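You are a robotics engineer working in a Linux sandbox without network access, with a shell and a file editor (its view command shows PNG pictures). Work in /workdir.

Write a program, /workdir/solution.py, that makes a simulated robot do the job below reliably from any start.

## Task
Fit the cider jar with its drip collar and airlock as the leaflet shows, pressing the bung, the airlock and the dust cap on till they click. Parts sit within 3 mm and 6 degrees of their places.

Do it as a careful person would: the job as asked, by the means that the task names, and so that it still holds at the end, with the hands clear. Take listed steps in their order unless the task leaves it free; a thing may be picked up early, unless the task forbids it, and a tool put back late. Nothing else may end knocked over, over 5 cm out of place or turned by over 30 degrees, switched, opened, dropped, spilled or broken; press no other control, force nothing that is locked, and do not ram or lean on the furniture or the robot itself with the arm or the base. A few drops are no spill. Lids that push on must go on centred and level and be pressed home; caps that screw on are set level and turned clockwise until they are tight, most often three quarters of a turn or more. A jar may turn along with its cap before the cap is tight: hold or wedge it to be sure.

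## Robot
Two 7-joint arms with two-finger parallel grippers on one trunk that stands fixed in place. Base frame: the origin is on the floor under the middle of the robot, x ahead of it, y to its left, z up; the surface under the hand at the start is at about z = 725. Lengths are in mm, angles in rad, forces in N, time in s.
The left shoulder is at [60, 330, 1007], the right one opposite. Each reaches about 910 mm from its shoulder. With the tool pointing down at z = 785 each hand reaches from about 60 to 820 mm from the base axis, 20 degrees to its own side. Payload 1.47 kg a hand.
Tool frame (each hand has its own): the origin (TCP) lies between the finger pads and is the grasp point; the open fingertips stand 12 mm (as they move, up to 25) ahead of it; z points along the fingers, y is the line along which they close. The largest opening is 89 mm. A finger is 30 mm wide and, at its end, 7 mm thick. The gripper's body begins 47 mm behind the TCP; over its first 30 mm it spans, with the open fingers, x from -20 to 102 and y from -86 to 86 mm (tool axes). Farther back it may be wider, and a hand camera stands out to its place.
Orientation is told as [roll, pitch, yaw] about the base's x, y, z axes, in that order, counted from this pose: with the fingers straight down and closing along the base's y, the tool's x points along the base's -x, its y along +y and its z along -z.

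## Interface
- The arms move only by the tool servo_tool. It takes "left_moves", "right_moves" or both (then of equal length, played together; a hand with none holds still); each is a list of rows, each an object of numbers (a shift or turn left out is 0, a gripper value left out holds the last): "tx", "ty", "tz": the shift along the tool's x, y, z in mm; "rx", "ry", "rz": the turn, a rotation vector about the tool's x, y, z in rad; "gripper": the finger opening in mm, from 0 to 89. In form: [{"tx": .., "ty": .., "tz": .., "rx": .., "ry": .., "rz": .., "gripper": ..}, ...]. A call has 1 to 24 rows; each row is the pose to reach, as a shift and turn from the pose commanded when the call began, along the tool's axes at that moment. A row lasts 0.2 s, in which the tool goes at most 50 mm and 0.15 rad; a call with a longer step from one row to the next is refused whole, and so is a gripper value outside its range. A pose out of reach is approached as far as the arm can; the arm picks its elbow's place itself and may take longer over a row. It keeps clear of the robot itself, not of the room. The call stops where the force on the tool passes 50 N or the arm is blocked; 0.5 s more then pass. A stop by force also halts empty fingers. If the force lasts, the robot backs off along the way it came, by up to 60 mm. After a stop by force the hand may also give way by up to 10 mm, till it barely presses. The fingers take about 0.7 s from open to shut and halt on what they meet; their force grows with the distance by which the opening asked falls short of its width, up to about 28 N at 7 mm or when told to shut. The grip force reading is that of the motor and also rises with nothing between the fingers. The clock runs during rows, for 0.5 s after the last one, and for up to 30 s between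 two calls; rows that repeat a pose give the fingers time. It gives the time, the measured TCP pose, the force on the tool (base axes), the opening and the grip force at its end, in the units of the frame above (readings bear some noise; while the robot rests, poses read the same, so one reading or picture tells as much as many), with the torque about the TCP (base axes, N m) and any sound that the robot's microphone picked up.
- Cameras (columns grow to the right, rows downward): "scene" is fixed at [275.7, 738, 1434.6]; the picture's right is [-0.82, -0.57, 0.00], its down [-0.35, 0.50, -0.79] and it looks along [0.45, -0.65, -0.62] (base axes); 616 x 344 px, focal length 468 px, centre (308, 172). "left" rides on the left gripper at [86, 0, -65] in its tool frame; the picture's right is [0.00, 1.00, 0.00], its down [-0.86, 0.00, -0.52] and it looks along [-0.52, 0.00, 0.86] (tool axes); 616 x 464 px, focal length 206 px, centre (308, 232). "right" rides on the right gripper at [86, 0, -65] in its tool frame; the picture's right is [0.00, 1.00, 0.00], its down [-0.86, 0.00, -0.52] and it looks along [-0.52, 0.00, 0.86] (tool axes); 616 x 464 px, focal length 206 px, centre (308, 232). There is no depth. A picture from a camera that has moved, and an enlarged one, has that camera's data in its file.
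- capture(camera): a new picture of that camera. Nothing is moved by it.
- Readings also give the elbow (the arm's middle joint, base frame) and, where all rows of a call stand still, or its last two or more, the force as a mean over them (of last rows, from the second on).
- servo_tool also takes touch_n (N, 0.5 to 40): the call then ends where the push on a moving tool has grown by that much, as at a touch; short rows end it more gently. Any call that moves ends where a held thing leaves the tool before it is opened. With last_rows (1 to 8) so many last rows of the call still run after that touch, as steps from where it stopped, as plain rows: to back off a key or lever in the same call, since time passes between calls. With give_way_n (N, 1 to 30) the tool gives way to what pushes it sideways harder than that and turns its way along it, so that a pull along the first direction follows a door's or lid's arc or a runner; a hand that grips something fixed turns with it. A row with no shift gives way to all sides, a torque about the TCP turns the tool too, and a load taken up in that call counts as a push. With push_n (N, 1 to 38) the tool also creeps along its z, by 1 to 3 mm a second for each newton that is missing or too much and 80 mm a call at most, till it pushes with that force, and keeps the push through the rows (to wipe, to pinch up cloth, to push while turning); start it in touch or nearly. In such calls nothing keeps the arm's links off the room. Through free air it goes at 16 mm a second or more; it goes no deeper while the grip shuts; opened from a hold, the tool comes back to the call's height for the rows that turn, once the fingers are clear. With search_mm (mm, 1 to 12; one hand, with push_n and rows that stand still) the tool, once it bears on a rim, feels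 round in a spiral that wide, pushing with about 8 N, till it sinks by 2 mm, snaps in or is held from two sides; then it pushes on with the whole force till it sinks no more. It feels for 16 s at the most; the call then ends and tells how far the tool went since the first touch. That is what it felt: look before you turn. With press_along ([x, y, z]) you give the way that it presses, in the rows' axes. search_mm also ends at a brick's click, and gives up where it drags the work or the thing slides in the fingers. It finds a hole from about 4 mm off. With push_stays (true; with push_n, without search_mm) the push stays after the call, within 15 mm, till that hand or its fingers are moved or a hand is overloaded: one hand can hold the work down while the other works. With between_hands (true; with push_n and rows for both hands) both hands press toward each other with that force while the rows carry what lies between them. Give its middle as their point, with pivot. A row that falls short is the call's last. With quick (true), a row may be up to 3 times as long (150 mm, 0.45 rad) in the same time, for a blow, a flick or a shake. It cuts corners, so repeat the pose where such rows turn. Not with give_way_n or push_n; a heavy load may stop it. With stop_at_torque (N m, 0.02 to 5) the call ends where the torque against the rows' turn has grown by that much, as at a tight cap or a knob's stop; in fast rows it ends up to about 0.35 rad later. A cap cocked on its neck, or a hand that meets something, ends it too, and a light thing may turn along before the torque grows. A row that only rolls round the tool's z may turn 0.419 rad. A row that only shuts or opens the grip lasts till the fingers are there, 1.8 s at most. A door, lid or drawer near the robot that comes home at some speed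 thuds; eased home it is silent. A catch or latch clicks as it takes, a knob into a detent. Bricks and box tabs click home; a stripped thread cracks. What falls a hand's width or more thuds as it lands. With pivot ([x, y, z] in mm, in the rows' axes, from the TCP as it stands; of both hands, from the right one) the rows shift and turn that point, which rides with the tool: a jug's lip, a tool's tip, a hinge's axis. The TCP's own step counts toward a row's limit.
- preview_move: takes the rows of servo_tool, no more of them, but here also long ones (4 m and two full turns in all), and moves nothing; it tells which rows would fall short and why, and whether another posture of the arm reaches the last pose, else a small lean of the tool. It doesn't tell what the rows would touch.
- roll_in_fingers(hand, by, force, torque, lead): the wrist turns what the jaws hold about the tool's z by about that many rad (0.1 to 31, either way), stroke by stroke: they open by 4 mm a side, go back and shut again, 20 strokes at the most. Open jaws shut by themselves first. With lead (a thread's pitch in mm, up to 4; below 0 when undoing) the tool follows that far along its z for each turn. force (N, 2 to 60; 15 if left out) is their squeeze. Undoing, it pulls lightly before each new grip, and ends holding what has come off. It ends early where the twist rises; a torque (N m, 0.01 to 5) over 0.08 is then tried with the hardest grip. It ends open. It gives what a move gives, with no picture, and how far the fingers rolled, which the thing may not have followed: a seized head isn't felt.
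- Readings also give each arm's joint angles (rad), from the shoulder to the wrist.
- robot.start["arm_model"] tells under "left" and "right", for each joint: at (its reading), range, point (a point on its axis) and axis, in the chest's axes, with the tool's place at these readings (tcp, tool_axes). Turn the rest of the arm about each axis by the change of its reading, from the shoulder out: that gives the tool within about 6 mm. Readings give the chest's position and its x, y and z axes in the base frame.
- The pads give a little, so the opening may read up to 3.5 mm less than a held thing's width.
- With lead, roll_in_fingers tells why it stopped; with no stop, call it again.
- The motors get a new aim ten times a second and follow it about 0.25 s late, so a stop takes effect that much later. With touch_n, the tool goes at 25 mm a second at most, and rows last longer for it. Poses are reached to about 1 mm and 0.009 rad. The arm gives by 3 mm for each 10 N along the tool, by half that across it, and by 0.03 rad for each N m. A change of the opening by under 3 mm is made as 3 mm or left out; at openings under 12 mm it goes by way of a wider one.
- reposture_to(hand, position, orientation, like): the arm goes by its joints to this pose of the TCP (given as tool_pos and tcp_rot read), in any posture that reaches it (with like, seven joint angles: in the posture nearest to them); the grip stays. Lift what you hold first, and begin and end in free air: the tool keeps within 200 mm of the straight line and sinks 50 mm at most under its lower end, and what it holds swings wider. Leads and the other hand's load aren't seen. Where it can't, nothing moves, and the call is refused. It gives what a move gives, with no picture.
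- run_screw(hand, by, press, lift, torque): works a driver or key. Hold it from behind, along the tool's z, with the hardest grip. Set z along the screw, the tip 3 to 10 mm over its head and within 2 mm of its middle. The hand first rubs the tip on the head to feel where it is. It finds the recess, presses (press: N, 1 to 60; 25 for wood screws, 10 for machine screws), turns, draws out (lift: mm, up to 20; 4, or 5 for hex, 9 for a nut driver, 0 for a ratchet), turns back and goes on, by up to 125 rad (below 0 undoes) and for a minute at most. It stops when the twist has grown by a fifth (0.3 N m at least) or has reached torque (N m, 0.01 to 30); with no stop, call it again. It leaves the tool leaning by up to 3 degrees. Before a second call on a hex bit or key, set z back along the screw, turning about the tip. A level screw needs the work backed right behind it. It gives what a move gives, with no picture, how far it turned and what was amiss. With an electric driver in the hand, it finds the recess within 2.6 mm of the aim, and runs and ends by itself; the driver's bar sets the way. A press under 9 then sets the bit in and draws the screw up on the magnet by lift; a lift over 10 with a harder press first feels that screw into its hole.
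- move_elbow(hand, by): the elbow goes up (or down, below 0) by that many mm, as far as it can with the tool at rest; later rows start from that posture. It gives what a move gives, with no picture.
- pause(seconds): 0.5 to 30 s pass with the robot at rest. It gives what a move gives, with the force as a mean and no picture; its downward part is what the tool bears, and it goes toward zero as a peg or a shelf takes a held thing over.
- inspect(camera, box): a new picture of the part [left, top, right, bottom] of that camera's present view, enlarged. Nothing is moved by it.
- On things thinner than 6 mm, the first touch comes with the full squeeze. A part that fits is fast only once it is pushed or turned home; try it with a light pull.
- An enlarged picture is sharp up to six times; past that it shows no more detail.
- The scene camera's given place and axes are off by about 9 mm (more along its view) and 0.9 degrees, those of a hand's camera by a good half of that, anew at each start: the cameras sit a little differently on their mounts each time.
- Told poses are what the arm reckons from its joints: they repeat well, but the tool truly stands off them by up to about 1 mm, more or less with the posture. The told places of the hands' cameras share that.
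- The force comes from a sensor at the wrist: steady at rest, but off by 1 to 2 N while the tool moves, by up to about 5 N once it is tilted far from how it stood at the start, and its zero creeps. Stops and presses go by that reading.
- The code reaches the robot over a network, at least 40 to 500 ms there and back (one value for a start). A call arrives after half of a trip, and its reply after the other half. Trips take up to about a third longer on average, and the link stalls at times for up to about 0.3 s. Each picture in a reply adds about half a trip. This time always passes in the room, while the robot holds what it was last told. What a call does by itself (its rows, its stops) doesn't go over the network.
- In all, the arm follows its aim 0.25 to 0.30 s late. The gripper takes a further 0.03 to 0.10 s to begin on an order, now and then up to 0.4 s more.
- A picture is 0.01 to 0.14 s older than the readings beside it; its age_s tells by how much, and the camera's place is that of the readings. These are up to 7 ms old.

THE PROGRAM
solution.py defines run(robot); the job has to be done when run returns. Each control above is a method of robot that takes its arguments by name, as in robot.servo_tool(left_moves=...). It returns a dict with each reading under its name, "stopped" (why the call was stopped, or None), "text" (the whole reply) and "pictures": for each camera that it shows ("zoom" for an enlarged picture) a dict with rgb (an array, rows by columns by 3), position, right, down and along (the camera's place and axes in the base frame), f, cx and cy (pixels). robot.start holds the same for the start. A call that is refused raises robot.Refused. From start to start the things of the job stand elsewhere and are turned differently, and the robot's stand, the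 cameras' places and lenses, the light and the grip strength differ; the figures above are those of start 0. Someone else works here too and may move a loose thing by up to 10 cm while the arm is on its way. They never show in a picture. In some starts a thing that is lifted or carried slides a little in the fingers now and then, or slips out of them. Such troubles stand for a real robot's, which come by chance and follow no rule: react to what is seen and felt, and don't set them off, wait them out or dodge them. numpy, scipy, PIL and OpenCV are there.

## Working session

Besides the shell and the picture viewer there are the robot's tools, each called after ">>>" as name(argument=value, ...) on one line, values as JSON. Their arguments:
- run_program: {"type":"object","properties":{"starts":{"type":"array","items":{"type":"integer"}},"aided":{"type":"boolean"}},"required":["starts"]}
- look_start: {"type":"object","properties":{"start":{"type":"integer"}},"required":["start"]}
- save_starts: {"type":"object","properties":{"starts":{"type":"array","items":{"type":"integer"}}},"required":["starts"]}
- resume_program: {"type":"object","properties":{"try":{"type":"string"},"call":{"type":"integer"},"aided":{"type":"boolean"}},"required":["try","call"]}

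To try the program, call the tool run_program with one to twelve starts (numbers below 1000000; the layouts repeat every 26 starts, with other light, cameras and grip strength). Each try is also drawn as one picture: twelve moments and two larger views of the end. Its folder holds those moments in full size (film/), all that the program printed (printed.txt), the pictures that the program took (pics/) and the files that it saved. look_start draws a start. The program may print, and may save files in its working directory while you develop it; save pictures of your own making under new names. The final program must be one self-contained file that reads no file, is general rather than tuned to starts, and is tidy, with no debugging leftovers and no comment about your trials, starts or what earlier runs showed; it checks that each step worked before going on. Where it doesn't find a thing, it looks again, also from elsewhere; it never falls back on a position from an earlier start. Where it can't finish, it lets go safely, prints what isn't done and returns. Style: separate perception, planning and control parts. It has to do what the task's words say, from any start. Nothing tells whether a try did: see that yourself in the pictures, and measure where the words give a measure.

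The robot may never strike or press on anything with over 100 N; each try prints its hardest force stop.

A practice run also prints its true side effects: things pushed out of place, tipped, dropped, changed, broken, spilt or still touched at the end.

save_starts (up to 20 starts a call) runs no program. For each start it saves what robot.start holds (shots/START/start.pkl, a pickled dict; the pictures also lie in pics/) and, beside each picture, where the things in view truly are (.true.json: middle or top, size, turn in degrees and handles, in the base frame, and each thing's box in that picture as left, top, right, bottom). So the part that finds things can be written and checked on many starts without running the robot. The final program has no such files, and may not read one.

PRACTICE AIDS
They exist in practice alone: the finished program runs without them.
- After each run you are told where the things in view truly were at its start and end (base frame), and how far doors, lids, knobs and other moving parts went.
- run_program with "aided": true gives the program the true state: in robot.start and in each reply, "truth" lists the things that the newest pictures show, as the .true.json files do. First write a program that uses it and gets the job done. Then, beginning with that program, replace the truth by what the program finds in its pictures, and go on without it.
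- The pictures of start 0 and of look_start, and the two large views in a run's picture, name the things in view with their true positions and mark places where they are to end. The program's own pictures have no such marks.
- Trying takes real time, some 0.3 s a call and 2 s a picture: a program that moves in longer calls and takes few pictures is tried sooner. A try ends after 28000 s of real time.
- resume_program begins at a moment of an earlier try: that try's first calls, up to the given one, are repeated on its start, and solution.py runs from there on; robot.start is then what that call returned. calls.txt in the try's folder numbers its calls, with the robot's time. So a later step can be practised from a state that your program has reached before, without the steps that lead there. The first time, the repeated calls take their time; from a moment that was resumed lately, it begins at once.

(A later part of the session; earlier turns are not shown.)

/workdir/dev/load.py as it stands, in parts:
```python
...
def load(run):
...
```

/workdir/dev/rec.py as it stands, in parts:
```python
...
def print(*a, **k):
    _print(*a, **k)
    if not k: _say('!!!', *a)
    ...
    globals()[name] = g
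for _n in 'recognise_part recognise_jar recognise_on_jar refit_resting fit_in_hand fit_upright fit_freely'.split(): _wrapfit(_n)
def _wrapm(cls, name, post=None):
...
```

```bash
cd /workdir; for s in 0 1 2 3 4 5 6 7 8 9 10 11; do echo "== $s"; grep -E "<< *[a-z]+ |recognise_on_jar" runs/029_start$s/trace.txt | grep -v "stopped in" | head -12 | cut -c1-150| awk '{printf "%s | ", $0} END {print ""}' | sed 's/  */ /g; s/recognise_on_jar//g; s/\[[^]]*\] sup/sup/g; s/ERR \[[^]]*\] [0-9.]*s//g'; done; grep -n -B22 -A6 "<< snap" runs/029_start8/trace.txt | cut -c1-170 | head -80
```

```text
== 0
 73  drip collar [675.9 96.92 870.94] sup 0.75 n 294 ev 88  | 110 << snap | 114  bung [676.31 95.99 892.84] sup 0.84 n 143 ev 56  | 160 << snap | 162 << pop | 163 << snap | 165  airlock [675.21 99.36 919.55] sup 0.85 n 221 ev 89  | 197  float [676.25 95.4 930.52] sup 0.89 n 62 ev 27  | 231  dust cap [675.64 96.22 959.71] sup 0.82 n 175 ev 65  | 248 << snap | 252  dust cap [675.81 96.28 958.52] sup 0.83 n 175 ev 66  | 
== 1
 74  drip collar [644.39 212.93 870.43] sup 0.71 n 249 ev 64  | 128  bung [644.79 213.06 893.48] sup 0.80 n 150 ev 52  | 147 << snap | 151  bung [645.02 213. 892.63] sup 0.81 n 148 ev 53  | 187 << snap | 191  airlock [645.34 213.97 922.65] sup 0.86 n 139 ev 57  | 219  float [644.56 212.69 931.92] sup 0.89 n 94 ev 41  | 252  dust cap [644.62 212.79 960.36] sup 0.66 n 171 ev 36  | 273 << snap | 278  dust cap [644.28 210.22 959.2 ] sup 0.81 n 173 ev 62  | 
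== 2
 77  drip collar [693.54 134.27 870.32] sup 0.78 n 266 ev 87  | 112 << snap | 116  bung [693.71 134.57 892.52] sup 0.86 n 145 ev 59  | 153 << snap | 155 << pop | 156 << snap | 158  airlock [692.99 135.04 920.27] sup 0.86 n 228 ev 93  | 187  float [693.25 134.43 930.75] sup 0.91 n 89 ev 41  | 218  dust cap [692.95 134.67 959.8 ] sup 0.81 n 165 ev 60  | 240 << snap | 245  dust cap [694.37 135.85 958.42] sup 0.76 n 173 ev 53  | 
== 3
112  drip collar [613.37 153.64 871.45] sup 0.83 n 277 ev 106  | 147 << snap | 151  bung [613.84 153.39 893.48] sup 0.89 n 148 ev 66  | 186 << snap | 192  airlock [612.9 153.5 922.62] sup 0.85 n 241 ev 98  | 222  float [612.98 153.47 932.71] sup 0.88 n 132 ev 57  | 254  dust cap [613.16 153.8 962.01] sup 0.85 n 175 ev 70  | 274 << snap | 280  dust cap [613.65 153.75 959.88] sup 0.86 n 174 ev 71  | 
== 4
 73  drip collar [574.14 116.64 871.04] sup 0.73 n 273 ev 77  | 124  bung [574.06 116.65 893.65] sup 0.89 n 149 ev 66  | 142 << snap | 146  bung [574.19 117.1 892.89] sup 0.83 n 147 ev 55  | 195  airlock [587.27 114.31 936.74] sup 0.47 n 215 ev 5  | 245  airlock [583.85 116.71 930.69] sup 0.54 n 203 ev 18  | 283  airlock [586.11 114.22 917.97] sup 0.58 n 210 ev 27  | 321  airlock [586.53 113.87 918.55] sup 0.57 n 210 ev 25  | 359  airlock [582.57 110.61 921.64] sup 0.50 n 211 ev 11  | 403  airlock [588.85 110.05 931.69] sup 0.58 n 210 ev 27  | 444  airlock [586.11 114.3 917.98] sup 0.57 n 208 ev 25  | 482  airlock [586.18 114.16 918.23] sup 0.58 n 210 ev 27  | 
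== 5
 73  drip collar [656.66 172.55 870.71] sup 0.76 n 295 ev 92  | 129  bung [657.41 172.17 893.97] sup 0.83 n 145 ev 56  | 148 << snap | 152  bung [656.97 172.25 892.88] sup 0.79 n 148 ev 50  | 339 << snap | 344  airlock [664.19 188.54 921.53] sup 0.81 n 234 ev 85  | 372  float [664.59 188.57 932.11] sup 0.90 n 100 ev 45  | 399  dust cap [664. 188.28 960.95] sup 0.80 n 168 ev 58  | 419  dust cap [664.08 188.13 956.66] sup 0.82 n 173 ev 63  | 
== 6
 77  drip collar [501.82 208.72 870.66] sup 0.75 n 250 ev 75  | 110 << snap | 114  bung [501.97 209.15 892.16] sup 0.85 n 147 ev 58  | 152 << snap | 153 << pop | 154 << snap | 156  airlock [502.65 208.06 919.16] sup 0.83 n 246 ev 94  | 231  float [514.56 199.27 955.99] sup 0.67 n 146 ev 32  | 266  float [514.44 200.2 957.12] sup 0.67 n 144 ev 32  | 301  float [514.78 199.23 957.11] sup 0.66 n 145 ev 30  | 336  float [514.16 200.85 964.18] sup 0.72 n 138 ev 37  | 371  float [514.45 202.66 956.97] sup 0.69 n 141 ev 33  | 
== 7
 69  drip collar [569.49 -33.77 871.32] sup 0.71 n 273 ev 71  | 105 << snap | 109  bung [569.29 -33.89 894.16] sup 0.84 n 148 ev 58  | 142 << snap | 143 << pop | 147  airlock [568.17 -33.32 923.64] sup 0.85 n 245 ev 97  | 179  float [568.59 -34.68 932.21] sup 0.86 n 107 ev 44  | 209  dust cap [568.62 -33.73 963.05] sup 0.88 n 131 ev 56  | 225 << snap | 230  dust cap [568.72 -33.69 961.95] sup 0.85 n 173 ev 69  | 
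== 8
 73  drip collar [598.53 139.44 871.52] sup 0.75 n 295 ev 88  | 107 << snap | 111  bung [599.41 139.92 893.7 ] sup 0.83 n 151 ev 58  | 148 << snap | 149 << pop | 153  airlock [598.95 141.4 917.77] sup 0.85 n 245 ev 97  | 225  float [612.72 133.59 961.17] sup 0.65 n 139 ev 28  | 261  float [612.47 133.47 959.92] sup 0.63 n 140 ev 25  | 297  float [611.99 133.15 964.11] sup 0.67 n 136 ev 30  | 333  float [612.14 133.57 965.17] sup 0.71 n 138 ev 36  | 369  float [612.02 133.62 963.9 ] sup 0.72 n 136 ev 36  | 405  float [612.12 133.43 961.04] sup 0.66 n 140 ev 29  | 
== 9
 75  drip collar [544.09 86.31 871.52] sup 0.77 n 264 ev 85  | 110 << snap | 114  bung [544.7 86.32 893.17] sup 0.88 n 147 ev 63  | 199 << snap | 203  airlock [543.91 86.58 922.07] sup 0.87 n 242 ev 102  | 275  float [547. 84.5 930.99] sup 0.83 n 60 ev 23  | 302  dust cap [544.78 84.57 960.2 ] sup 0.76 n 175 ev 54  | 319 << snap | 323  dust cap [545.1 84.46 958.72] sup 0.82 n 174 ev 65  | 
== 10
 74  drip collar [630.3 193.78 869.51] sup 0.73 n 247 ev 70  | 112 << snap | 116  bung [630.97 193.29 891.31] sup 0.84 n 140 ev 55  | 148 << snap | 153  airlock [629.89 192.66 923.43] sup 0.83 n 248 ev 95  | 182  float [630.57 193.96 931.23] sup 0.91 n 98 ev 45  | 216  dust cap [630.26 193.36 960.27] sup 0.87 n 174 ev 72  | 233 << snap | 238  dust cap [630.8 193.46 961.48] sup 0.85 n 174 ev 69  | 
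== 11
 73  drip collar [483.82 127.29 871.11] sup 0.77 n 295 ev 93  | 107 << snap | 111  bung [485.02 126.83 892.93] sup 0.87 n 148 ev 62  | 164  airlock [490.04 134.44 923.95] sup 0.53 n 212 ev 18  | 206  airlock [489.91 132.27 924.15] sup 0.56 n 201 ev 23  | 248  airlock [496. 136.19 939.25] sup 0.44 n 228 ev -2  | 297  airlock [489.78 131.8 920.68] sup 0.58 n 200 ev 25  | 339  airlock [490.12 134.41 923.58] sup 0.54 n 211 ev 18  | 382  airlock [489.7 133.17 922.51] sup 0.57 n 206 ev 25  | 424  airlock [492.85 132.21 929.03] sup 0.53 n 204 ev 17  | 466  airlock [495.69 133.43 928.21] sup 0.58 n 200 ev 27  | 508  airlock [489.07 130.69 917.64] sup 0.57 n 208 ev 26  | 
41- 84 deliver left t=119 real 174
42- 87     fit_in_hand bung [575.81 149.85 929.7 ] [-0.03 -0.03  1.  ] sup 0.82 n 154 ev 56 shift [-0.21 -0.66 -0.14] turn 2.6 ERR [-1.19 -0.15 -0.3 ] 0.1s
43- 87 insert left  t=123 real 182
44- 88     fit_upright cider jar [598.87 140.09 808.21] [0. 0. 1.] sup 0.86 n 255 ev 106  ERR [-0.13 -0.91  1.21] 0.2s
45- 90     fit_in_hand bung [599.7  139.89 919.44] [-0.01 -0.    1.  ] sup 0.83 n 156 ev 59 shift [ 0.73 -0.09 -0.82] turn 0.3 ERR [-0.3  -0.11  0.44] 0.2s
46- 90     fit_upright cider jar [598.94 140.11 808.53] [0. 0. 1.] sup 0.90 n 169 ev 77  ERR [-0.06 -0.89  1.53] 0.1s
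47- 92     fit_in_hand bung [598.56 140.34 914.27] [-0.    0.01  1.  ] sup 0.82 n 156 ev 57 shift [ 0.06 -0.   -0.05] turn 0.1 ERR [-0.44 -0.66  1.27] 0.2s
48- 92     fit_upright cider jar [598.96 140.19 808.51] [0. 0. 1.] sup 0.88 n 165 ev 71  ERR [-0.04 -0.81  1.51] 0.1s
49- 93 lower left  t=130 real 197
50- 94       nudge [0. 0. 0.] at [601.52 140.02 941.34] F [ 0.12 -0.23  0.06]
51- 95     <<  stopped in row 11 (left hand): the force on the tool changed
52- 96       nudge [ 0.   0.  -1.5] at [601.92 139.72 924.34] F [-0.54  0.28  2.24]
53- 97       nudge [-0.11  0.06 -1.5 ] at [601.92 139.62 924.24] F [-1.46  0.64  5.36]
54- 98       nudge [-0.29  0.13 -1.5 ] at [602.02 139.62 924.24] F [-2.14  0.9   6.79]
55- 99       nudge [-0.43  0.18 -1.5 ] at [601.92 139.72 924.24] F [-1.74  0.36  9.05]
56-100       nudge [-0.35  0.07 -1.5 ] at [601.92 139.72 924.14] F [-2.19  0.5  10.35]
57-101       nudge [-0.44  0.1  -1.5 ] at [601.72 139.82 924.14] F [-0.65  0.41 12.36]
58-102       nudge [-0.13  0.08 -1.5 ] at [601.72 139.72 924.14] F [-0.93  0.54 13.63]
59-103       nudge [-0.19  0.11 -1.5 ] at [601.82 139.72 924.14] F [-2.06  0.96 16.24]
60-104       nudge [-0.41  0.19 -1.5 ] at [601.92 139.62 924.04] F [-2.94  1.28 17.68]
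61-105       nudge [-0.59  0.26 -1.5 ] at [601.92 139.72 923.95] F [-2.67  0.74 19.63]
62-106       nudge [-0.53  0.15 -1.5 ] at [601.72 139.72 923.94] F [-0.99  0.52 20.37]
63:107     << snap 
64-107       nudge [-0.2  0.1 -1.5] at [601.42 139.72 923.25] F [-3.24  0.49 21.16]
65-108       nudge [ 3.26 -1.42 16.9 ] at [601.62 139.72 923.14] F [ 0.8  -0.29  1.45]
66-109       grip left 51.3 -> 51.2 0.1
67-110 find_on_jar bung left t=153 real 232
68-111     recognise_on_jar bung [599.41 139.92 893.7 ] [-0.  0.  1.] sup 0.83 n 151 ev 58  ERR [ 0.41 -1.08  1.7 ] 0.3s
69-111 find_on_table airlock t=153 real 234
--
75-121     refit_resting airlock [663.45 -40.3  743.3 ] [ 1.    0.08 -0.  ] sup 0.81 n 250 ev 91  ERR [0.45 0.7  0.3 ] 0.2s
76-123       grip right 28.0 -> 36.7 22.7
77-125     fit_in_hand airlock [663.96 -53.36 812.  ] [1.   0.08 0.01] sup 0.74 n 219 ev 65 shift [-0.16  0.4  -0.21] turn 0.5 ERR [-0.04  0.64 -0.  ] 0.3s
78-125 deliver right t=175 real 264
79-130     fit_in_hand airlock [598.6  140.25 972.84] [-0. -0.  1.] sup 0.83 n 218 ev 82 shift [-0.13  0.1  -0.78] turn 0.3 ERR [-0.4   1.25 -0.16] 0.1s
80-130 insert right  t=181 real 276
81-131     fit_upright bung [598.94 141.46 892.34] [0. 0. 1.] sup 0.86 n 286 ev 117  ERR [-0.06  0.46  0.34] 0.2s
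82-133     fit_in_hand airlock [598.86 141.79 962.89] [-0. -0.  1.] sup 0.82 n 219 ev 81 shift [ 0.08 -0.02 -0.05] turn 0.0 ERR [-0.14  0.79 -0.11] 0.2s
83-133     fit_upright bung [599.14 141.68 892.01] [0. 0. 1.] sup 0.85 n 272 ev 110  ERR [0.14 0.68 0.01] 0.1s
84-135     fit_in_hand airlock [598.55 141.74 957.44] [-0. -0.  1.] sup 0.81 n 218 ev 80 shift [-0.    0.01  0.04] turn 0.0 ERR [-0.45  0.74 -0.56] 0.2s
85-135     fit_upright bung [598.87 141.66 892.04] [0. 0. 1.] sup 0.86 n 262 ev 106  ERR [-0.13  0.66  0.04] 0.2s
86-136 lower right  t=188 real 288
87-137       nudge [0. 0. 0.] at [588.5  131.68 970.94] F [-0.28 -0.59 -1.11]
88-139       nudge [ 0.   0.  -1.5] at [589.3  131.99 939.04] F [-0.54 -0.42  3.67]
89-140       nudge [-0.11 -0.08 -1.5 ] at [589.4  131.99 938.94] F [-1.06 -0.87  5.75]
90-141       nudge [-0.21 -0.17 -1.5 ] at [589.3  132.09 938.95] F [-1.57 -1.33  7.24]
91-142       nudge [-0.31 -0.27 -1.5 ] at [589.1  131.89 938.85] F [-0.2  -0.23  7.71]
92-143       nudge [-0.04 -0.05 -1.5 ] at [589.   131.79 938.75] F [-0.53 -0.46  9.86]
93-144       nudge [-0.11 -0.09 -1.5 ] at [588.9  131.79 938.75] F [-0.67 -0.63 10.98]
94-145       nudge [-0.13 -0.13 -1.5 ] at [588.8  131.69 938.66] F [-1.28 -1.16 13.1 ]
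95-146       nudge [-0.26 -0.23 -1.5 ] at [588.5  131.69 938.66] F [-1.58 -1.47 14.34]
96-147       nudge [-0.32 -0.29 -1.5 ] at [588.4  131.59 938.46] F [-2.25 -2.06 16.43]
97:148     << snap 
98-148       nudge [-0.45 -0.41 -1.5 ] at [588.4  131.69 937.66] F [-0.47 -0.37 16.74]
99-149     << pop 
100-149       nudge [ 1.04  1.43 13.52] at [588.9  132.09 935.94] F [2.54 2.43 0.57]
101-150       nudge [0.76 0.73 0.17] at [589.1  131.88 936.74] F [ 0.42  0.44 -0.64]
102-151       grip right 51.0 -> 50.7 0.0
103-152 find_on_jar airlock right t=210 real 325
```

```bash
cd /workdir; cat > dev/tq.py <<'E'
import pickle,sys,numpy as np,glob
np.set_printoptions(precision=2,suppress=True,linewidth=190)
def show(d,a,b):
    L=pickle.load(open(d+'/calls.pkl','rb'));J=[t for t in L[0][2]['truth'] if t['name']=='cider jar'][0]['centre'];F0=None
    for i in range(a,b+1):
        n,kw,r=L[i]
        if n!='servo_tool': continue
        s='left' if 'left_moves' in kw else 'right';row=kw[s+'_moves'][-1]
        F=np.array(r.get(s+'_mean force',r[s+'_contact_force']));T=np.array(r[s+'_wrist_torque']);p=np.array(r[s+'_tool_pos'])
        if F0 is None: F0,T0=F,T
        F=F-F0;T=T-T0;M=T+np.cross(p-(J[0],J[1],892),F)/1000
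        print(i,p,np.array(r[s+'_tcp_rot'])*1,'F',F,'T',T,'Mb',M,r.get('heard') or '',r[s+'_gripper_width'],r[s+'_grip_force'])
if __name__=='__main__':
    np.set_printoptions(precision=3)
    show(glob.glob('/workdir/runs/'+sys.argv[1])[0],int(sys.argv[2]),int(sys.argv[3]))
E
python3 dev/tq.py 029_start8 137 151; python3 dev/tq.py 028_start0 165 206 | tail -16;  python3 dev/tq.py 029_start7 131 145;
```

```text
137 [588.4 130.4 971.3] [ 0.098  1.555 -2.265] F [0. 0. 0.] T [0. 0. 0.] Mb [0. 0. 0.]  36.7 27.5
138 [589.2 130.7 939.5] [ 0.115  1.557 -2.248] F [-0.15 -0.09  1.25] T [ 0.01 -0.02 -0.04] Mb [ 0.001 -0.015 -0.041]  36.7 27.8
139 [589.2 130.7 939.4] [ 0.147  1.561 -2.216] F [-0.54 -0.42  3.67] T [ 0.02 -0.02 -0.06] Mb [ 0.002 -0.01  -0.061]  36.7 27.7
140 [589.3 130.7 939.3] [ 0.227  1.562 -2.136] F [-1.06 -0.87  5.75] T [ 0.01 -0.02 -0.09] Mb [-0.008 -0.014 -0.092]  36.7 27.5
141 [589.2 130.8 939.3] [ 0.263  1.564 -2.1  ] F [-1.57 -1.33  7.24] T [ 0.02 -0.02 -0.04] Mb [ 0.009 -0.023 -0.043]  36.7 27.3
142 [589.  130.6 939.2] [ 0.562  1.569 -1.801] F [-0.2  -0.23  7.71] T [ 0.06 -0.06 -0.07] Mb [-0.009  0.008 -0.07 ]  36.7 27.7
143 [588.9 130.5 939.1] [ 1.565  1.571 -0.797] F [-0.53 -0.46  9.86] T [ 0.05 -0.05 -0.02] Mb [-0.032  0.025 -0.021]  36.7 27.3
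144 [588.8 130.5 939.1] [ 2.206  1.571 -0.157] F [-0.67 -0.63 10.98] T [ 0.03 -0.02 -0.07] Mb [-0.056  0.06  -0.071]  36.7 27.3
145 [588.7 130.4 939. ] [2.632 1.567 0.269] F [-1.28 -1.16 13.1 ] T [ 0.03 -0.03 -0.08] Mb [-0.054  0.045 -0.082]  36.7 27.7
146 [588.4 130.4 939. ] [2.737 1.566 0.374] F [-1.58 -1.47 14.34] T [ 0.07 -0.07 -0.05] Mb [-0.013  0.008 -0.051]  36.7 27.5
147 [588.3 130.3 938.8] [2.859 1.562 0.496] F [-2.25 -2.06 16.43] T [ 0.02 -0.01 -0.03] Mb [-0.059  0.061 -0.032]  36.7 27.2
148 [588.3 130.4 938. ] [2.878 1.564 0.515] F [-0.47 -0.37 16.74] T [-0.07  0.12 -0.08] Mb [-0.23   0.277 -0.081] snap 36.7 27.6
149 [588.8 130.8 936.3] [ 0.098  1.559 -2.265] F [2.54 2.43 0.57] T [ 0.14 -0.15 -0.03] Mb [ 0.027 -0.032 -0.029] pop 36.7 27.9
150 [589.  130.6 937.1] [ 0.089  1.555 -2.274] F [ 0.42  0.44 -0.64] T [ 0.03 -0.03 -0.02] Mb [ 0.017 -0.017 -0.02 ]  36.7 27.0
151 [589.  130.6 937.2] [ 0.089  1.555 -2.274] F [-0.05  0.    0.1 ] T [ 0.01 -0.01 -0.03] Mb [ 0.009 -0.011 -0.031]  50.7 0.0
191 [662.8  79.3 948.4] [3.107 1.292 0.95 ] F [-1.14 -0.48  8.19] T [0.14 0.   0.02] Mb [0.022 0.044 0.006]  37.0 28.1
192 [662.5  79.2 948.3] [3.101 1.286 0.944] F [-0.06  0.09  9.64] T [ 0.18 -0.07  0.06] Mb [0.003 0.057 0.058]  37.0 27.3
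193 [662.7  79.3 948.3] [3.103 1.286 0.946] F [-1.59 -1.08 11.07] T [0.15 0.   0.05] Mb [0.015 0.058 0.036]  37.0 27.0
194 [662.3  79.4 948. ] [3.098 1.28  0.941] F [-0.51 -0.52 12.6 ] T [ 0.24 -0.13  0.09] Mb [0.047 0.014 0.088]  37.0 27.9
195 [662.1  79.2 947.8] [3.095 1.276 0.937] F [ 0.06 -0.22 13.64] T [ 0.3  -0.18  0.03] Mb [0.069 0.013 0.034]  37.0 27.4
196 [661.9  79.1 947.7] [3.093 1.272 0.935] F [ 0.13 -0.18 14.77] T [ 0.33 -0.23  0.08] Mb [ 0.076 -0.015  0.085]  37.0 27.5
197 [662.1  79.7 946.8] [3.103 1.274 0.946] F [-0.44 -0.67 16.59] T [ 0.28 -0.03  0.08] Mb [0.03  0.176 0.082] snap 37.0 27.2
198 [662.1  79.7 946.8] [3.103 1.274 0.948] F [ 0.08 -0.33 16.25] T [ 0.32 -0.06  0.09] Mb [0.057 0.17  0.096]  37.0 27.3
199 [662.5  80.  946.9] [3.114 1.281 0.956] F [ 2.52  1.56 10.69] T [ 0.33 -0.04  0.1 ] Mb [0.063 0.243 0.122]  37.0 27.9
200 [662.6  80.2 947. ] [3.115 1.285 0.958] F [1.91 1.36 7.24] T [ 0.37 -0.09  0.09] Mb [0.174 0.112 0.104]  37.0 27.3
201 [662.8  80.  947.2] [3.121 1.288 0.963] F [0.09 0.26 4.2 ] T [ 0.23 -0.05  0.05] Mb [0.144 0.01  0.048]  37.0 27.2
202 [662.7  80.1 947.3] [3.119 1.29  0.96 ] F [2.19 1.7  2.77] T [ 0.36 -0.14  0.06] Mb [0.219 0.018 0.074]  37.0 27.5
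203 [662.8  80.1 947.4] [3.121 1.293 0.964] F [0.2  0.17 2.95] T [ 0.44 -0.11  0.03] Mb [ 0.381 -0.06   0.031]  37.0 27.4
204 [662.8  80.1 947.4] [3.121 1.295 0.962] F [0.36 0.2  2.65] T [ 0.43 -0.15  0.05] Mb [ 0.374 -0.095  0.053]  37.0 28.0
205 [662.8  80.1 947.5] [3.119 1.297 0.962] F [0.31 0.02 1.67] T [ 0.38 -0.07 -0.07] Mb [ 0.351 -0.031 -0.065]  37.0 27.7
206 [662.8  80.  947.4] [3.129 1.306 0.971] F [ 0.13 -0.33  0.32] T [ 0.04 -0.04  0.04] Mb [ 0.053 -0.029  0.047]  50.8 0.3
132 [556.8 -29.3 969.9] [ 1.491  1.565 -2.044] F [0. 0. 0.] T [0. 0. 0.] Mb [0. 0. 0.]  36.8 27.3
133 [556.8 -29.3 969.9] [ 1.489  1.566 -2.046] F [ 0.02 -0.01 -0.02] T [0. 0. 0.] Mb [0.001 0.001 0.   ]  36.8 27.5
134 [556.7 -29.2 938.2] [ 1.909  1.565 -1.625] F [-0.38  0.08  2.37] T [-0.01 -0.03  0.  ] Mb [-0.005 -0.018  0.   ]  36.8 27.6
135 [556.7 -29.1 938.1] [ 2.166  1.564 -1.368] F [-1.28  0.72  5.69] T [ 0.02 -0.01 -0.02] Mb [ 0.009  0.001 -0.024]  36.8 28.1
136 [556.8 -29.1 938.1] [ 2.288  1.562 -1.246] F [-1.57  0.96  7.14] T [ 0.03 -0.01  0.  ] Mb [ 0.014  0.005 -0.006]  36.8 27.5
137 [556.8 -29.  938. ] [ 2.426  1.56  -1.108] F [-2.41  1.47  9.85] T [0.05 0.   0.  ] Mb [ 0.022  0.009 -0.008]  36.8 27.2
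138 [556.6 -28.7 937.9] [ 2.55   1.555 -0.986] F [-1.22  0.41 10.74] T [ 0.02 -0.04  0.  ] Mb [0.047 0.037 0.   ]  36.8 27.6
139 [556.3 -28.7 937.8] [ 2.805  1.551 -0.728] F [-0.64  0.57 13.11] T [-0.01 -0.05 -0.01] Mb [ 0.02   0.087 -0.014]  36.8 28.2
140 [556.2 -28.7 937.7] [ 2.815  1.55  -0.717] F [-1.37  0.6  14.99] T [-0.01 -0.05 -0.01] Mb [ 0.027  0.079 -0.012]  36.8 27.5
141 [556.  -28.9 937.6] [ 2.829  1.548 -0.705] F [-1.78  0.86 16.49] T [ 0.   -0.04 -0.02] Mb [ 0.028  0.093 -0.024]  36.8 27.6
142 [556.2 -28.7 936.8] [ 2.885  1.551 -0.646] F [-1.13  1.56 18.55] T [ 0.   -0.14  0.04] Mb [0.01  0.047 0.025] snap 36.8 28.1
143 [557.1 -29.2 934. ] [ 2.511  1.569 -1.023] F [ 1.45 -0.74  2.07] T [-0.07 -0.13  0.  ] Mb [-0.031 -0.044  0.003] pop 36.8 28.1
144 [557.3 -29.3 938.4] [ 2.545  1.566 -0.988] F [ 0.78 -0.41 -2.18] T [ 0.01 -0.03 -0.02] Mb [ 0.021 -0.019 -0.018]  36.8 27.4
145 [557.2 -29.  936. ] [ 2.613  1.565 -0.92 ] F [-0.32  0.18  0.72] T [0.01 0.   0.  ] Mb [ 0.005 -0.006 -0.001]  51.1 0.1
```

```bash
cd /workdir; sed -n '/ 152 /,$p' runs/029_start5/trace.txt | grep -v "nudge\|grip " | cut -c1-175 | head -70; grep -A22 "press dust" runs/029_start5/trace.txt | cut -c1-170
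```

```text
399 press dust cap t=642 real 977
400       grip left 70.0 -> 70.0 0.2
403     fit_freely dust cap [664.04 187.95 961.33] [-0.01  0.    1.  ] sup 0.84 n 174 ev 67  ERR [-0.96 -2.05  0.33] 0.4s
404       grip left 0.0 -> 0.0 21.9
407       nudge [0. 0. 0.] at [644.15 189.9  994.92] F [ 0.15 -0.15  0.34]
408     <<  stopped in row 7 (left hand): the force on the tool changed 
409       nudge [ 0.   0.  -1.5] at [644.05 189.6  989.61] F [-0.17  0.1   2.16]
410       nudge [-0.03  0.02 -1.5 ] at [644.24 189.7  989.31] F [-0.42  0.18  4.38]
411       nudge [-0.08  0.04 -1.5 ] at [644.34 189.7  989.11] F [-0.8   0.33  5.55]
412       nudge [-0.16  0.07 -1.5 ] at [644.44 189.7  989.01] F [-1.28  0.48  6.87]
413       nudge [-0.26  0.1  -1.5 ] at [644.04 189.7  989.01] F [-2.14  0.68  9.32]
414       nudge [-0.43  0.14 -1.5 ] at [643.73 189.9  987.91] F [-0.46 -0.02  9.88]
415     << snap, pop 
415       nudge [-0.09 -0.   -1.5 ] at [644.14 189.8  984.51] F [-1.58  0.7   8.38]
416       nudge [ 1.05 -0.15  5.1 ] at [644.05 189.8  985.02] F [-0.03  0.16  1.88]
418       grip left 70.0 -> 70.0 0.1
418 find_on_jar dust cap left t=672 real 1035
419     recognise_on_jar dust cap [664.08 188.13 956.66] [-0.01  0.01  1.  ] sup 0.82 n 173 ev 63  ERR [-0.92 -1.87  0.66] 0.6s
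419 finish t=672 real 1037
422 !!! All parts are fitted.
```

```bash
cd /workdir; cat > dev/x0.py <<'E'
import numpy as np
from scipy.spatial.transform import Rotation
np.set_printoptions(precision=2,suppress=True,linewidth=190)
FD=np.diag([-1.,1,-1])
class X:
    def __init__(s,robot,side,J,F0=(0,0,0),T0=(0,0,0)):
        s.r=robot;s.s=side;s.last=robot.start;s.J=np.array([*J,892.]);s.F0=np.array(F0,float);s.T0=np.array(T0,float)
    def g(s,k): return np.array(s.last[s.s+'_'+k],float)
    @property
    def A(s): return Rotation.from_euler('xyz',s.g('tcp_rot')).as_matrix()@FD
    def rep(s,tag='',say=True):
        s.F=np.array(s.last.get(s.s+'_mean force',s.last[s.s+'_contact_force']))-s.F0;s.T=s.g('wrist_torque')-s.T0;s.p=s.g('tool_pos')
        s.M=s.T+np.cross(s.p-s.J,s.F)/1000;s.h=s.last.get('heard') or ''
        if say or s.h: print(tag,s.p,'F',s.F,'Mb',s.M,s.h,s.last.get('stopped') or '')
        return s.h
    def step(s,d=(0,0,0),w=(0,0,0),tag='',say=True,n=1,**kw):
        v=np.r_[np.array(d,float)@s.A,np.array(w,float)@s.A]
        rows=[dict(zip(('tx','ty','tz','rx','ry','rz'),map(float,v*k/n))) for k in [*range(1,n),n,n,n]]
        s.last=s.r.servo_tool(**{s.s+'_moves':rows},**kw);return s.rep(tag,say)
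    def grip(s,w): s.last=s.r.servo_tool(**{s.s+'_moves':[{'gripper':w}]});return s.rep('grip')
    def truth(s):
        r=s.r.capture(camera='scene');print('   truth',[(t['name'],t['centre'],t.get('tilt')) for t in r['truth'] if t['name'] in ('bung','airlock','dust cap') and t['centre'][2]>800])
E
cat dev/x0.py - > solution.py <<'E'
def run(robot):
    x=X(robot,'right',(599,141),(-0.28,-0.59,-1.11))
    x.rep();x.T0=x.g('wrist_torque')-np.array([-0.07,0.12,-0.08]);x.rep()
    for k in range(3): x.step(tag='hold')
    for k in range(12):
        if x.step((.087,.12,1.13),tag='slow'): break
    x.truth()
E
python3 - <<'E'
import pickle,numpy as np
L=pickle.load(open('/workdir/runs/029_start8/calls.pkl','rb'));print(L[137][2]['right_mean force'],L[137][2]['right_wrist_torque'])
E
sed -n '148,151p' runs/029_start8/calls.txt | cut -c1-200
```

```text
[-0.28, -0.59, -1.11] [0.09, -0.09, 0.08]
148 205.2 s servo_tool
149 206.4 s servo_tool
150 207.6 s servo_tool
151 208.6 s servo_tool
```

>>> resume_program(try="029_start8", call=148, aided=true)

```text
start 8: the program ran to its end; ended at 220 s after 13 calls; force stops 0; side effects: cj lock is still touched; picture: runs/030_start8/film.png
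truly, at the start (base frame, mm): cider jar middle [599.0, 141.0, 807.0], turned 135.0 degrees; drip collar middle [764.0, 547.0, 733.0], turned -169.0 degrees; float middle [669.0, 349.0, 745.0], turned 159.0 degrees; bung middle [754.0, 338.0, 742.0], turned 135.0 degrees; airlock middle [663.0, -41.0, 743.0], turned -175.0 degrees; dust cap middle [771.0, -133.0, 732.0], turned 84.0 degrees
truly, at the end (base frame, mm): cider jar middle [599.0, 140.0, 807.0], turned 135.0 degrees; drip collar middle [599.0, 140.0, 871.0], turned 149.0 degrees; float middle [669.0, 349.0, 745.0], turned 159.0 degrees; bung middle [599.0, 140.0, 888.0], turned 112.0 degrees; airlock middle [599.0, 141.0, 918.0], turned -145.0 degrees; dust cap middle [771.0, -133.0, 732.0], turned 84.0 degrees; airlock holder middle [790.0, 10.0, 739.0], turned -90.0 degrees
 [588.6 130.2 937.8] F [-0.47 -0.37 16.74] Mb [-0.14  0.18 -0.  ] snap 
 [588.6 130.2 937.8] F [-0.47 -0.37 16.74] Mb [-0.23  0.27 -0.08] snap 
hold [588.7 130.3 937.7] F [ 0.45  0.43 16.35] Mb [-0.17  0.26 -0.1 ]  
hold [588.7 130.3 937.7] F [ 0.46  0.41 16.11] Mb [-0.12  0.22 -0.07]  
hold [588.7 130.3 937.7] F [ 0.5   0.44 16.1 ] Mb [-0.17  0.31 -0.1 ]  
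slow [588.8 130.4 937.7] F [ 0.14  0.17 14.82] Mb [ 0.03  0.02 -0.07]  
slow [588.8 130.4 937.7] F [ 0.52  0.49 13.58] Mb [ 0.03  0.   -0.06]  
slow [588.8 130.4 937.7] F [ 0.89  0.79 12.33] Mb [ 0.05 -0.02 -0.06]  
slow [588.8 130.5 937.7] F [ 1.24  1.1  11.06] Mb [ 0.06 -0.04 -0.06]  
slow [588.9 130.5 937.7] F [-0.3  -0.26 10.36] Mb [ 0.11 -0.07 -0.08]  
slow [589.  130.5 937.8] F [-0.25 -0.22  9.32] Mb [ 0.16 -0.15 -0.03]  
slow [588.9 130.5 937.7] F [0.07 0.05 8.12] Mb [ 0.04 -0.04 -0.05]  
slow [588.9 130.5 937.8] F [0.43 0.47 6.91] Mb [ 0.06 -0.07 -0.03]  
slow [589.  131.  933.8] F [2.43 2.42 1.24] Mb [ 0.07 -0.08 -0.02] pop 
   truth [('bung', [599.0, 140.0, 888.0], 1), ('airlock', [599.0, 141.0, 918.0], 1)]
```

```bash
cd /workdir; grep -l "snap\|pop" runs/0[0-2]*/printed.txt | while read f; do echo "== $f $(grep -c snap $f) snaps $(grep -c pop $f) pops"; done; for f in $(grep -l pop runs/0[01]*/printed.txt runs/02[0-4]*/printed.txt); do echo "== $f"; grep -B4 -A2 pop $f | cut -c1-200 | head -24; done | head -120
```

```text
== runs/008_start22/printed.txt 1 snaps 0 pops
== runs/011_start14/printed.txt 3 snaps 1 pops
== runs/012_start14/printed.txt 2 snaps 1 pops
== runs/015_start14/printed.txt 1 snaps 0 pops
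== runs/016_start14/printed.txt 1 snaps 1 pops
== runs/017_start14/printed.txt 2 snaps 2 pops
== runs/018_start14/printed.txt 1 snaps 1 pops
== runs/019_start14/printed.txt 0 snaps 1 pops
== runs/020_start14/printed.txt 0 snaps 1 pops
== runs/022_start14/printed.txt 0 snaps 1 pops
== runs/023_start14/printed.txt 1 snaps 0 pops
== runs/011_start14/printed.txt
r touch [477.2, 134.1, 985.4] F [0.3, 0.3, 0.2] w 43.5 22.4 {'stopped': "stopped in row 8 (right hand): the force on the tool changed by as much as was asked; the command
depth 10.409316738364737
r push [477.2, 134.3, 985.1] F [-0.1, -0.8, 7.8] w 43.5 22.8 
depth 10.7 [-0.1, 0.04, 0.0]
r push [477.3, 134.0, 980.2] F [-0.5, -1.3, 6.0] w 43.5 22.7 {'heard': 'snap, pop'}
depth 15.6 [-0.09, -0.03, -0.03]
r grip 58 [477.3, 134.0, 980.1] F [0.1, 0.2, -0.4] w 57.9 0.0 
== runs/012_start14/printed.txt
r step [475.0, 132.7, 994.0] F [-1.9, -1.0, 8.3] w 9.9 0.0 
r step [475.0, 132.9, 993.9] F [-2.0, -2.1, 9.7] w 9.9 0.1 
r step [475.0, 132.9, 993.9] F [-1.9, -2.0, 9.8] w 9.9 0.0 
r step [474.8, 132.9, 993.8] F [-2.3, -1.8, 10.9] w 9.9 0.1 
r step [475.2, 133.1, 989.2] F [-0.9, 0.3, 7.5] w 9.9 0.0 {'heard': 'snap, pop'}
r step [474.9, 133.1, 989.1] F [0.0, 0.0, 8.3] w 9.9 0.1 {'heard': 'snap'}
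r step [475.1, 133.1, 989.1] F [-1.4, -0.2, 9.9] w 9.9 0.1 
== runs/016_start14/printed.txt
r pull [477.1, 133.7, 984.0] F [0.0, -0.1, 3.3] w 43.5 27.4 
r pull [477.0, 133.7, 984.0] F [0.1, 0.2, -2.8] w 43.5 27.5 
r pull [477.1, 133.8, 984.0] F [-0.3, -0.1, -10.1] w 43.5 27.4 
r pull [477.1, 133.8, 984.0] F [0.2, 0.2, -14.1] w 43.5 28.1 
r pull [476.7, 133.9, 991.9] F [1.2, 1.2, -0.3] w 43.5 27.4 {'heard': 'pop'}
   truth [('cide', 807.0, 0), ('drip', 871.0, 0), ('floa', 940.0, 1), ('bung', 900.0, 1), ('airl', 929.0, 1), ('dust', 968.0, 1)]
== runs/017_start14/printed.txt
r  [464.3, 120.2, 984.0] F [-0.1, 0.1, -0.4] w 0.0 21.2 {'stopped': "stopped in row 5 (right hand): the force on the tool changed by as much as was asked; the command
r fast [463.8, 119.7, 982.5] F [-3.8, -3.0, 18.9] w 0.0 22.3 {'heard': 'snap'}
   truth [('cide', 807.0, 0), ('drip', 871.0, 0), ('floa', 932.0, 0), ('bung', 892.0, 0), ('airl', 922.0, 0), ('dust', 960.0, 0)]
r  [464.4, 120.9, 979.7] F [0.3, 0.6, 4.5] w 0.0 21.7 {'heard': 'pop'}
r  [463.7, 120.6, 1024.3] F [0.2, 0.1, -1.2] w 0.0 22.9 {'heard': 'snap'}
r  [474.9, 131.9, 988.9] F [0.1, 0.3, 0.3] w 0.0 22.4 {'stopped': "stopped in row 7 (right hand): the force on the tool changed by as much as was asked; the command
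r tap 4 [474.3, 132.4, 988.7] F [-0.7, 0.5, 2.5] w 0.0 22.1 
r tap 8 [475.4, 131.8, 988.7] F [-1.4, -1.6, 6.9] w 0.0 22.5 
r tap 12 [474.8, 132.9, 988.4] F [-1.8, -2.0, 14.0] w 0.0 22.0 {'heard': 'pop'}
   truth [('cide', 807.0, 0), ('drip', 871.0, 0), ('floa', 928.0, 1), ('bung', 888.0, 1), ('airl', 918.0, 1), ('dust', 956.0, 1)]
== runs/018_start14/printed.txt
r side [477.0, 133.4, 983.8] F [-2.7, -1.0, 11.3] w 43.5 27.4 
    M [-0.07 -0.28  0.06]
r side [477.0, 133.4, 983.8] F [-2.6, -1.0, 11.3] w 43.5 27.5 
    M [-0.1  -0.3   0.05]
r side [477.8, 132.8, 979.8] F [-2.1, 0.8, 6.6] w 43.5 27.6 {'heard': 'pop'}
    M [-0.06 -0.07 -0.05]
   truth [('cide', [476.0, 131.0, 807.0], 0), ('bung', [476.0, 131.0, 888.0], 1)]
== runs/019_start14/printed.txt
r  [476.2, 134.1, 982.4] F [-1.4, 0.8, -1.1] w 43.5 27.6 {'heard': 'pop'}
   [476.2 134.1 982.4] [-0.48  0.06 -0.26] [ 0.06  0.1  -0.01]
== runs/020_start14/printed.txt
   [475.4 132.5 993. ] [-0.22 -0.19  2.05] [ 0.02 -0.03  0.01]
   [475.4 132.7 992.8] [-1.58 -2.19  8.53] [ 0.16 -0.09  0.  ]
   [475.4 132.7 992.7] [-1.22 -1.16 13.02] [ 0.06 -0.06  0.  ]
   [475.4 132.8 992.6] [-2.57 -2.68 19.17] [ 0.15 -0.12 -0.  ]
r  [475.7, 133.3, 988.4] F [-1.9, -1.6, 18.9] w 9.9 0.1 {'heard': 'pop'}
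   [475.7 133.3 988.4] [-2.22 -1.94 19.34] [ 0.03 -0.06 -0.04]
== runs/022_start14/printed.txt
r grip 0 [477.1, 133.4, 1014.5] F [0.1, 0.3, -0.5] w 0.0 22.4 
r  [472.6, 128.8, 996.2] F [0.1, -0.1, 0.1] w 0.0 23.3 {'stopped': "stopped in row 6 (right hand): the force on the tool changed by as much as was asked; the command
   [472.7 128.8 995.8] [-0.41 -0.42  2.51] [ 0.03 -0.04 -0.  ] [ 0.01 -0.01 -0.  ]
   [472.9 128.9 995.5] [-1.59 -1.38  6.55] [ 0.13 -0.12 -0.  ] [ 0.04 -0.01 -0.  ]
r  [473.0, 129.3, 991.6] F [-0.5, 0.2, 6.9] w 0.0 23.3 {'heard': 'pop'}
   [473.  129.3 991.6] [-1.   -0.64  7.74] [ 0.08 -0.08 -0.01] [ 0.04 -0.01 -0.01]
```

```bash
cd /workdir; cat dev/x0.py - > solution.py <<'E'
def run(robot):
    x=X(robot,'right',(599,141),(-0.28,-0.59,-1.11),(0.09,-0.09,0.08))
    x.rep();x.grip(51);x.step();x.truth();x.step((0,0,25));x.step();x.F0=x.F0+x.F;x.T0=x.T0+x.T
    y=x.A[:,1]
    x.step(y*5.5)
    for k in range(24):
        if x.step(y*.5,tag='side') or np.linalg.norm(x.F)>9: break
    x.truth()
E
```

```text
(no output)
```

>>> resume_program(try="029_start8", call=148, aided=true)

```text
start 8: the program ran to its end; ended at 226 s after 19 calls; force stops 0; side effects: none; picture: runs/031_start8/film.png
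truly, at the start (base frame, mm): cider jar middle [599.0, 141.0, 807.0], turned 135.0 degrees; drip collar middle [764.0, 547.0, 733.0], turned -169.0 degrees; float middle [669.0, 349.0, 745.0], turned 159.0 degrees; bung middle [754.0, 338.0, 742.0], turned 135.0 degrees; airlock middle [663.0, -41.0, 743.0], turned -175.0 degrees; dust cap middle [771.0, -133.0, 732.0], turned 84.0 degrees
truly, at the end (base frame, mm): cider jar middle [599.0, 141.0, 807.0], turned 135.0 degrees; drip collar middle [599.0, 140.0, 871.0], turned 149.0 degrees; float middle [669.0, 349.0, 745.0], turned 159.0 degrees; bung middle [599.0, 141.0, 889.0], turned 112.0 degrees; airlock middle [602.0, 138.0, 918.0], turned -145.0 degrees; airlock holder middle [790.0, 10.0, 739.0], turned -90.0 degrees
 [588.6 130.2 937.8] F [-0.47 -0.37 16.74] Mb [-0.23  0.27 -0.08] snap 
grip [588.8 130.3 937.6] F [-0.07  0.05  0.38] Mb [-0.02  0.02 -0.06]  
 [588.8 130.4 937.8] F [-0.13 -0.06  0.18] Mb [ 0.02 -0.03 -0.05]  
   truth [('bung', [599.0, 141.0, 892.0], 0), ('airlock', [599.0, 141.0, 922.0], 0)]
 [587.1 129.1 948.6] F [-0.11 -0.05  0.13] Mb [ 0.04 -0.04 -0.08]  
 [587.1 129.1 948.4] F [-0.02 -0.01  0.03] Mb [ 0.04 -0.05 -0.03]  
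 [591.  124.9 948.7] F [-0.03  0.05  0.12] Mb [-0.01  0.02 -0.01]  
side [591.6 124.4 948.7] F [-0.1   0.04  0.14] Mb [-0.02  0.02 -0.01]  
side [591.6 124.4 948.7] F [-0.13  0.03  0.15] Mb [-0.03  0.03 -0.03]  
side [592.1 123.9 948.7] F [-0.47  0.27  0.13] Mb [-0.06  0.03 -0.02]  
side [592.2 124.  948.6] F [-0.66  0.47  0.14] Mb [-0.07  0.02 -0.02]  
side [592.4 123.9 948.6] F [-1.3   1.28  0.08] Mb [-0.07 -0.04 -0.02]  
side [592.5 123.9 948.6] F [-1.95  1.91  0.07] Mb [-0.15 -0.04 -0.03]  
side [592.7 123.8 948.6] F [-2.35  2.37  0.02] Mb [-0.14 -0.09 -0.04]  
side [592.7 123.8 948.6] F [-2.59  2.56  0.07] Mb [-0.17 -0.1   0.01]  
side [592.7 123.8 948.6] F [-2.58  2.59  0.02] Mb [-0.16 -0.11 -0.05]  
side [592.8 123.4 948.7] F [-3.31  3.25  0.06] Mb [-0.2  -0.15 -0.02]  
side [592.8 123.4 948.7] F [-3.34  3.26  0.03] Mb [-0.18 -0.17 -0.01]  
side [595.8 120.2 948.8] F [-1.22  1.07  1.25] Mb [-0.01 -0.07 -0.01] pop 
   truth [('bung', [599.0, 141.0, 889.0], 7), ('airlock', [602.0, 138.0, 918.0], 7)]
```

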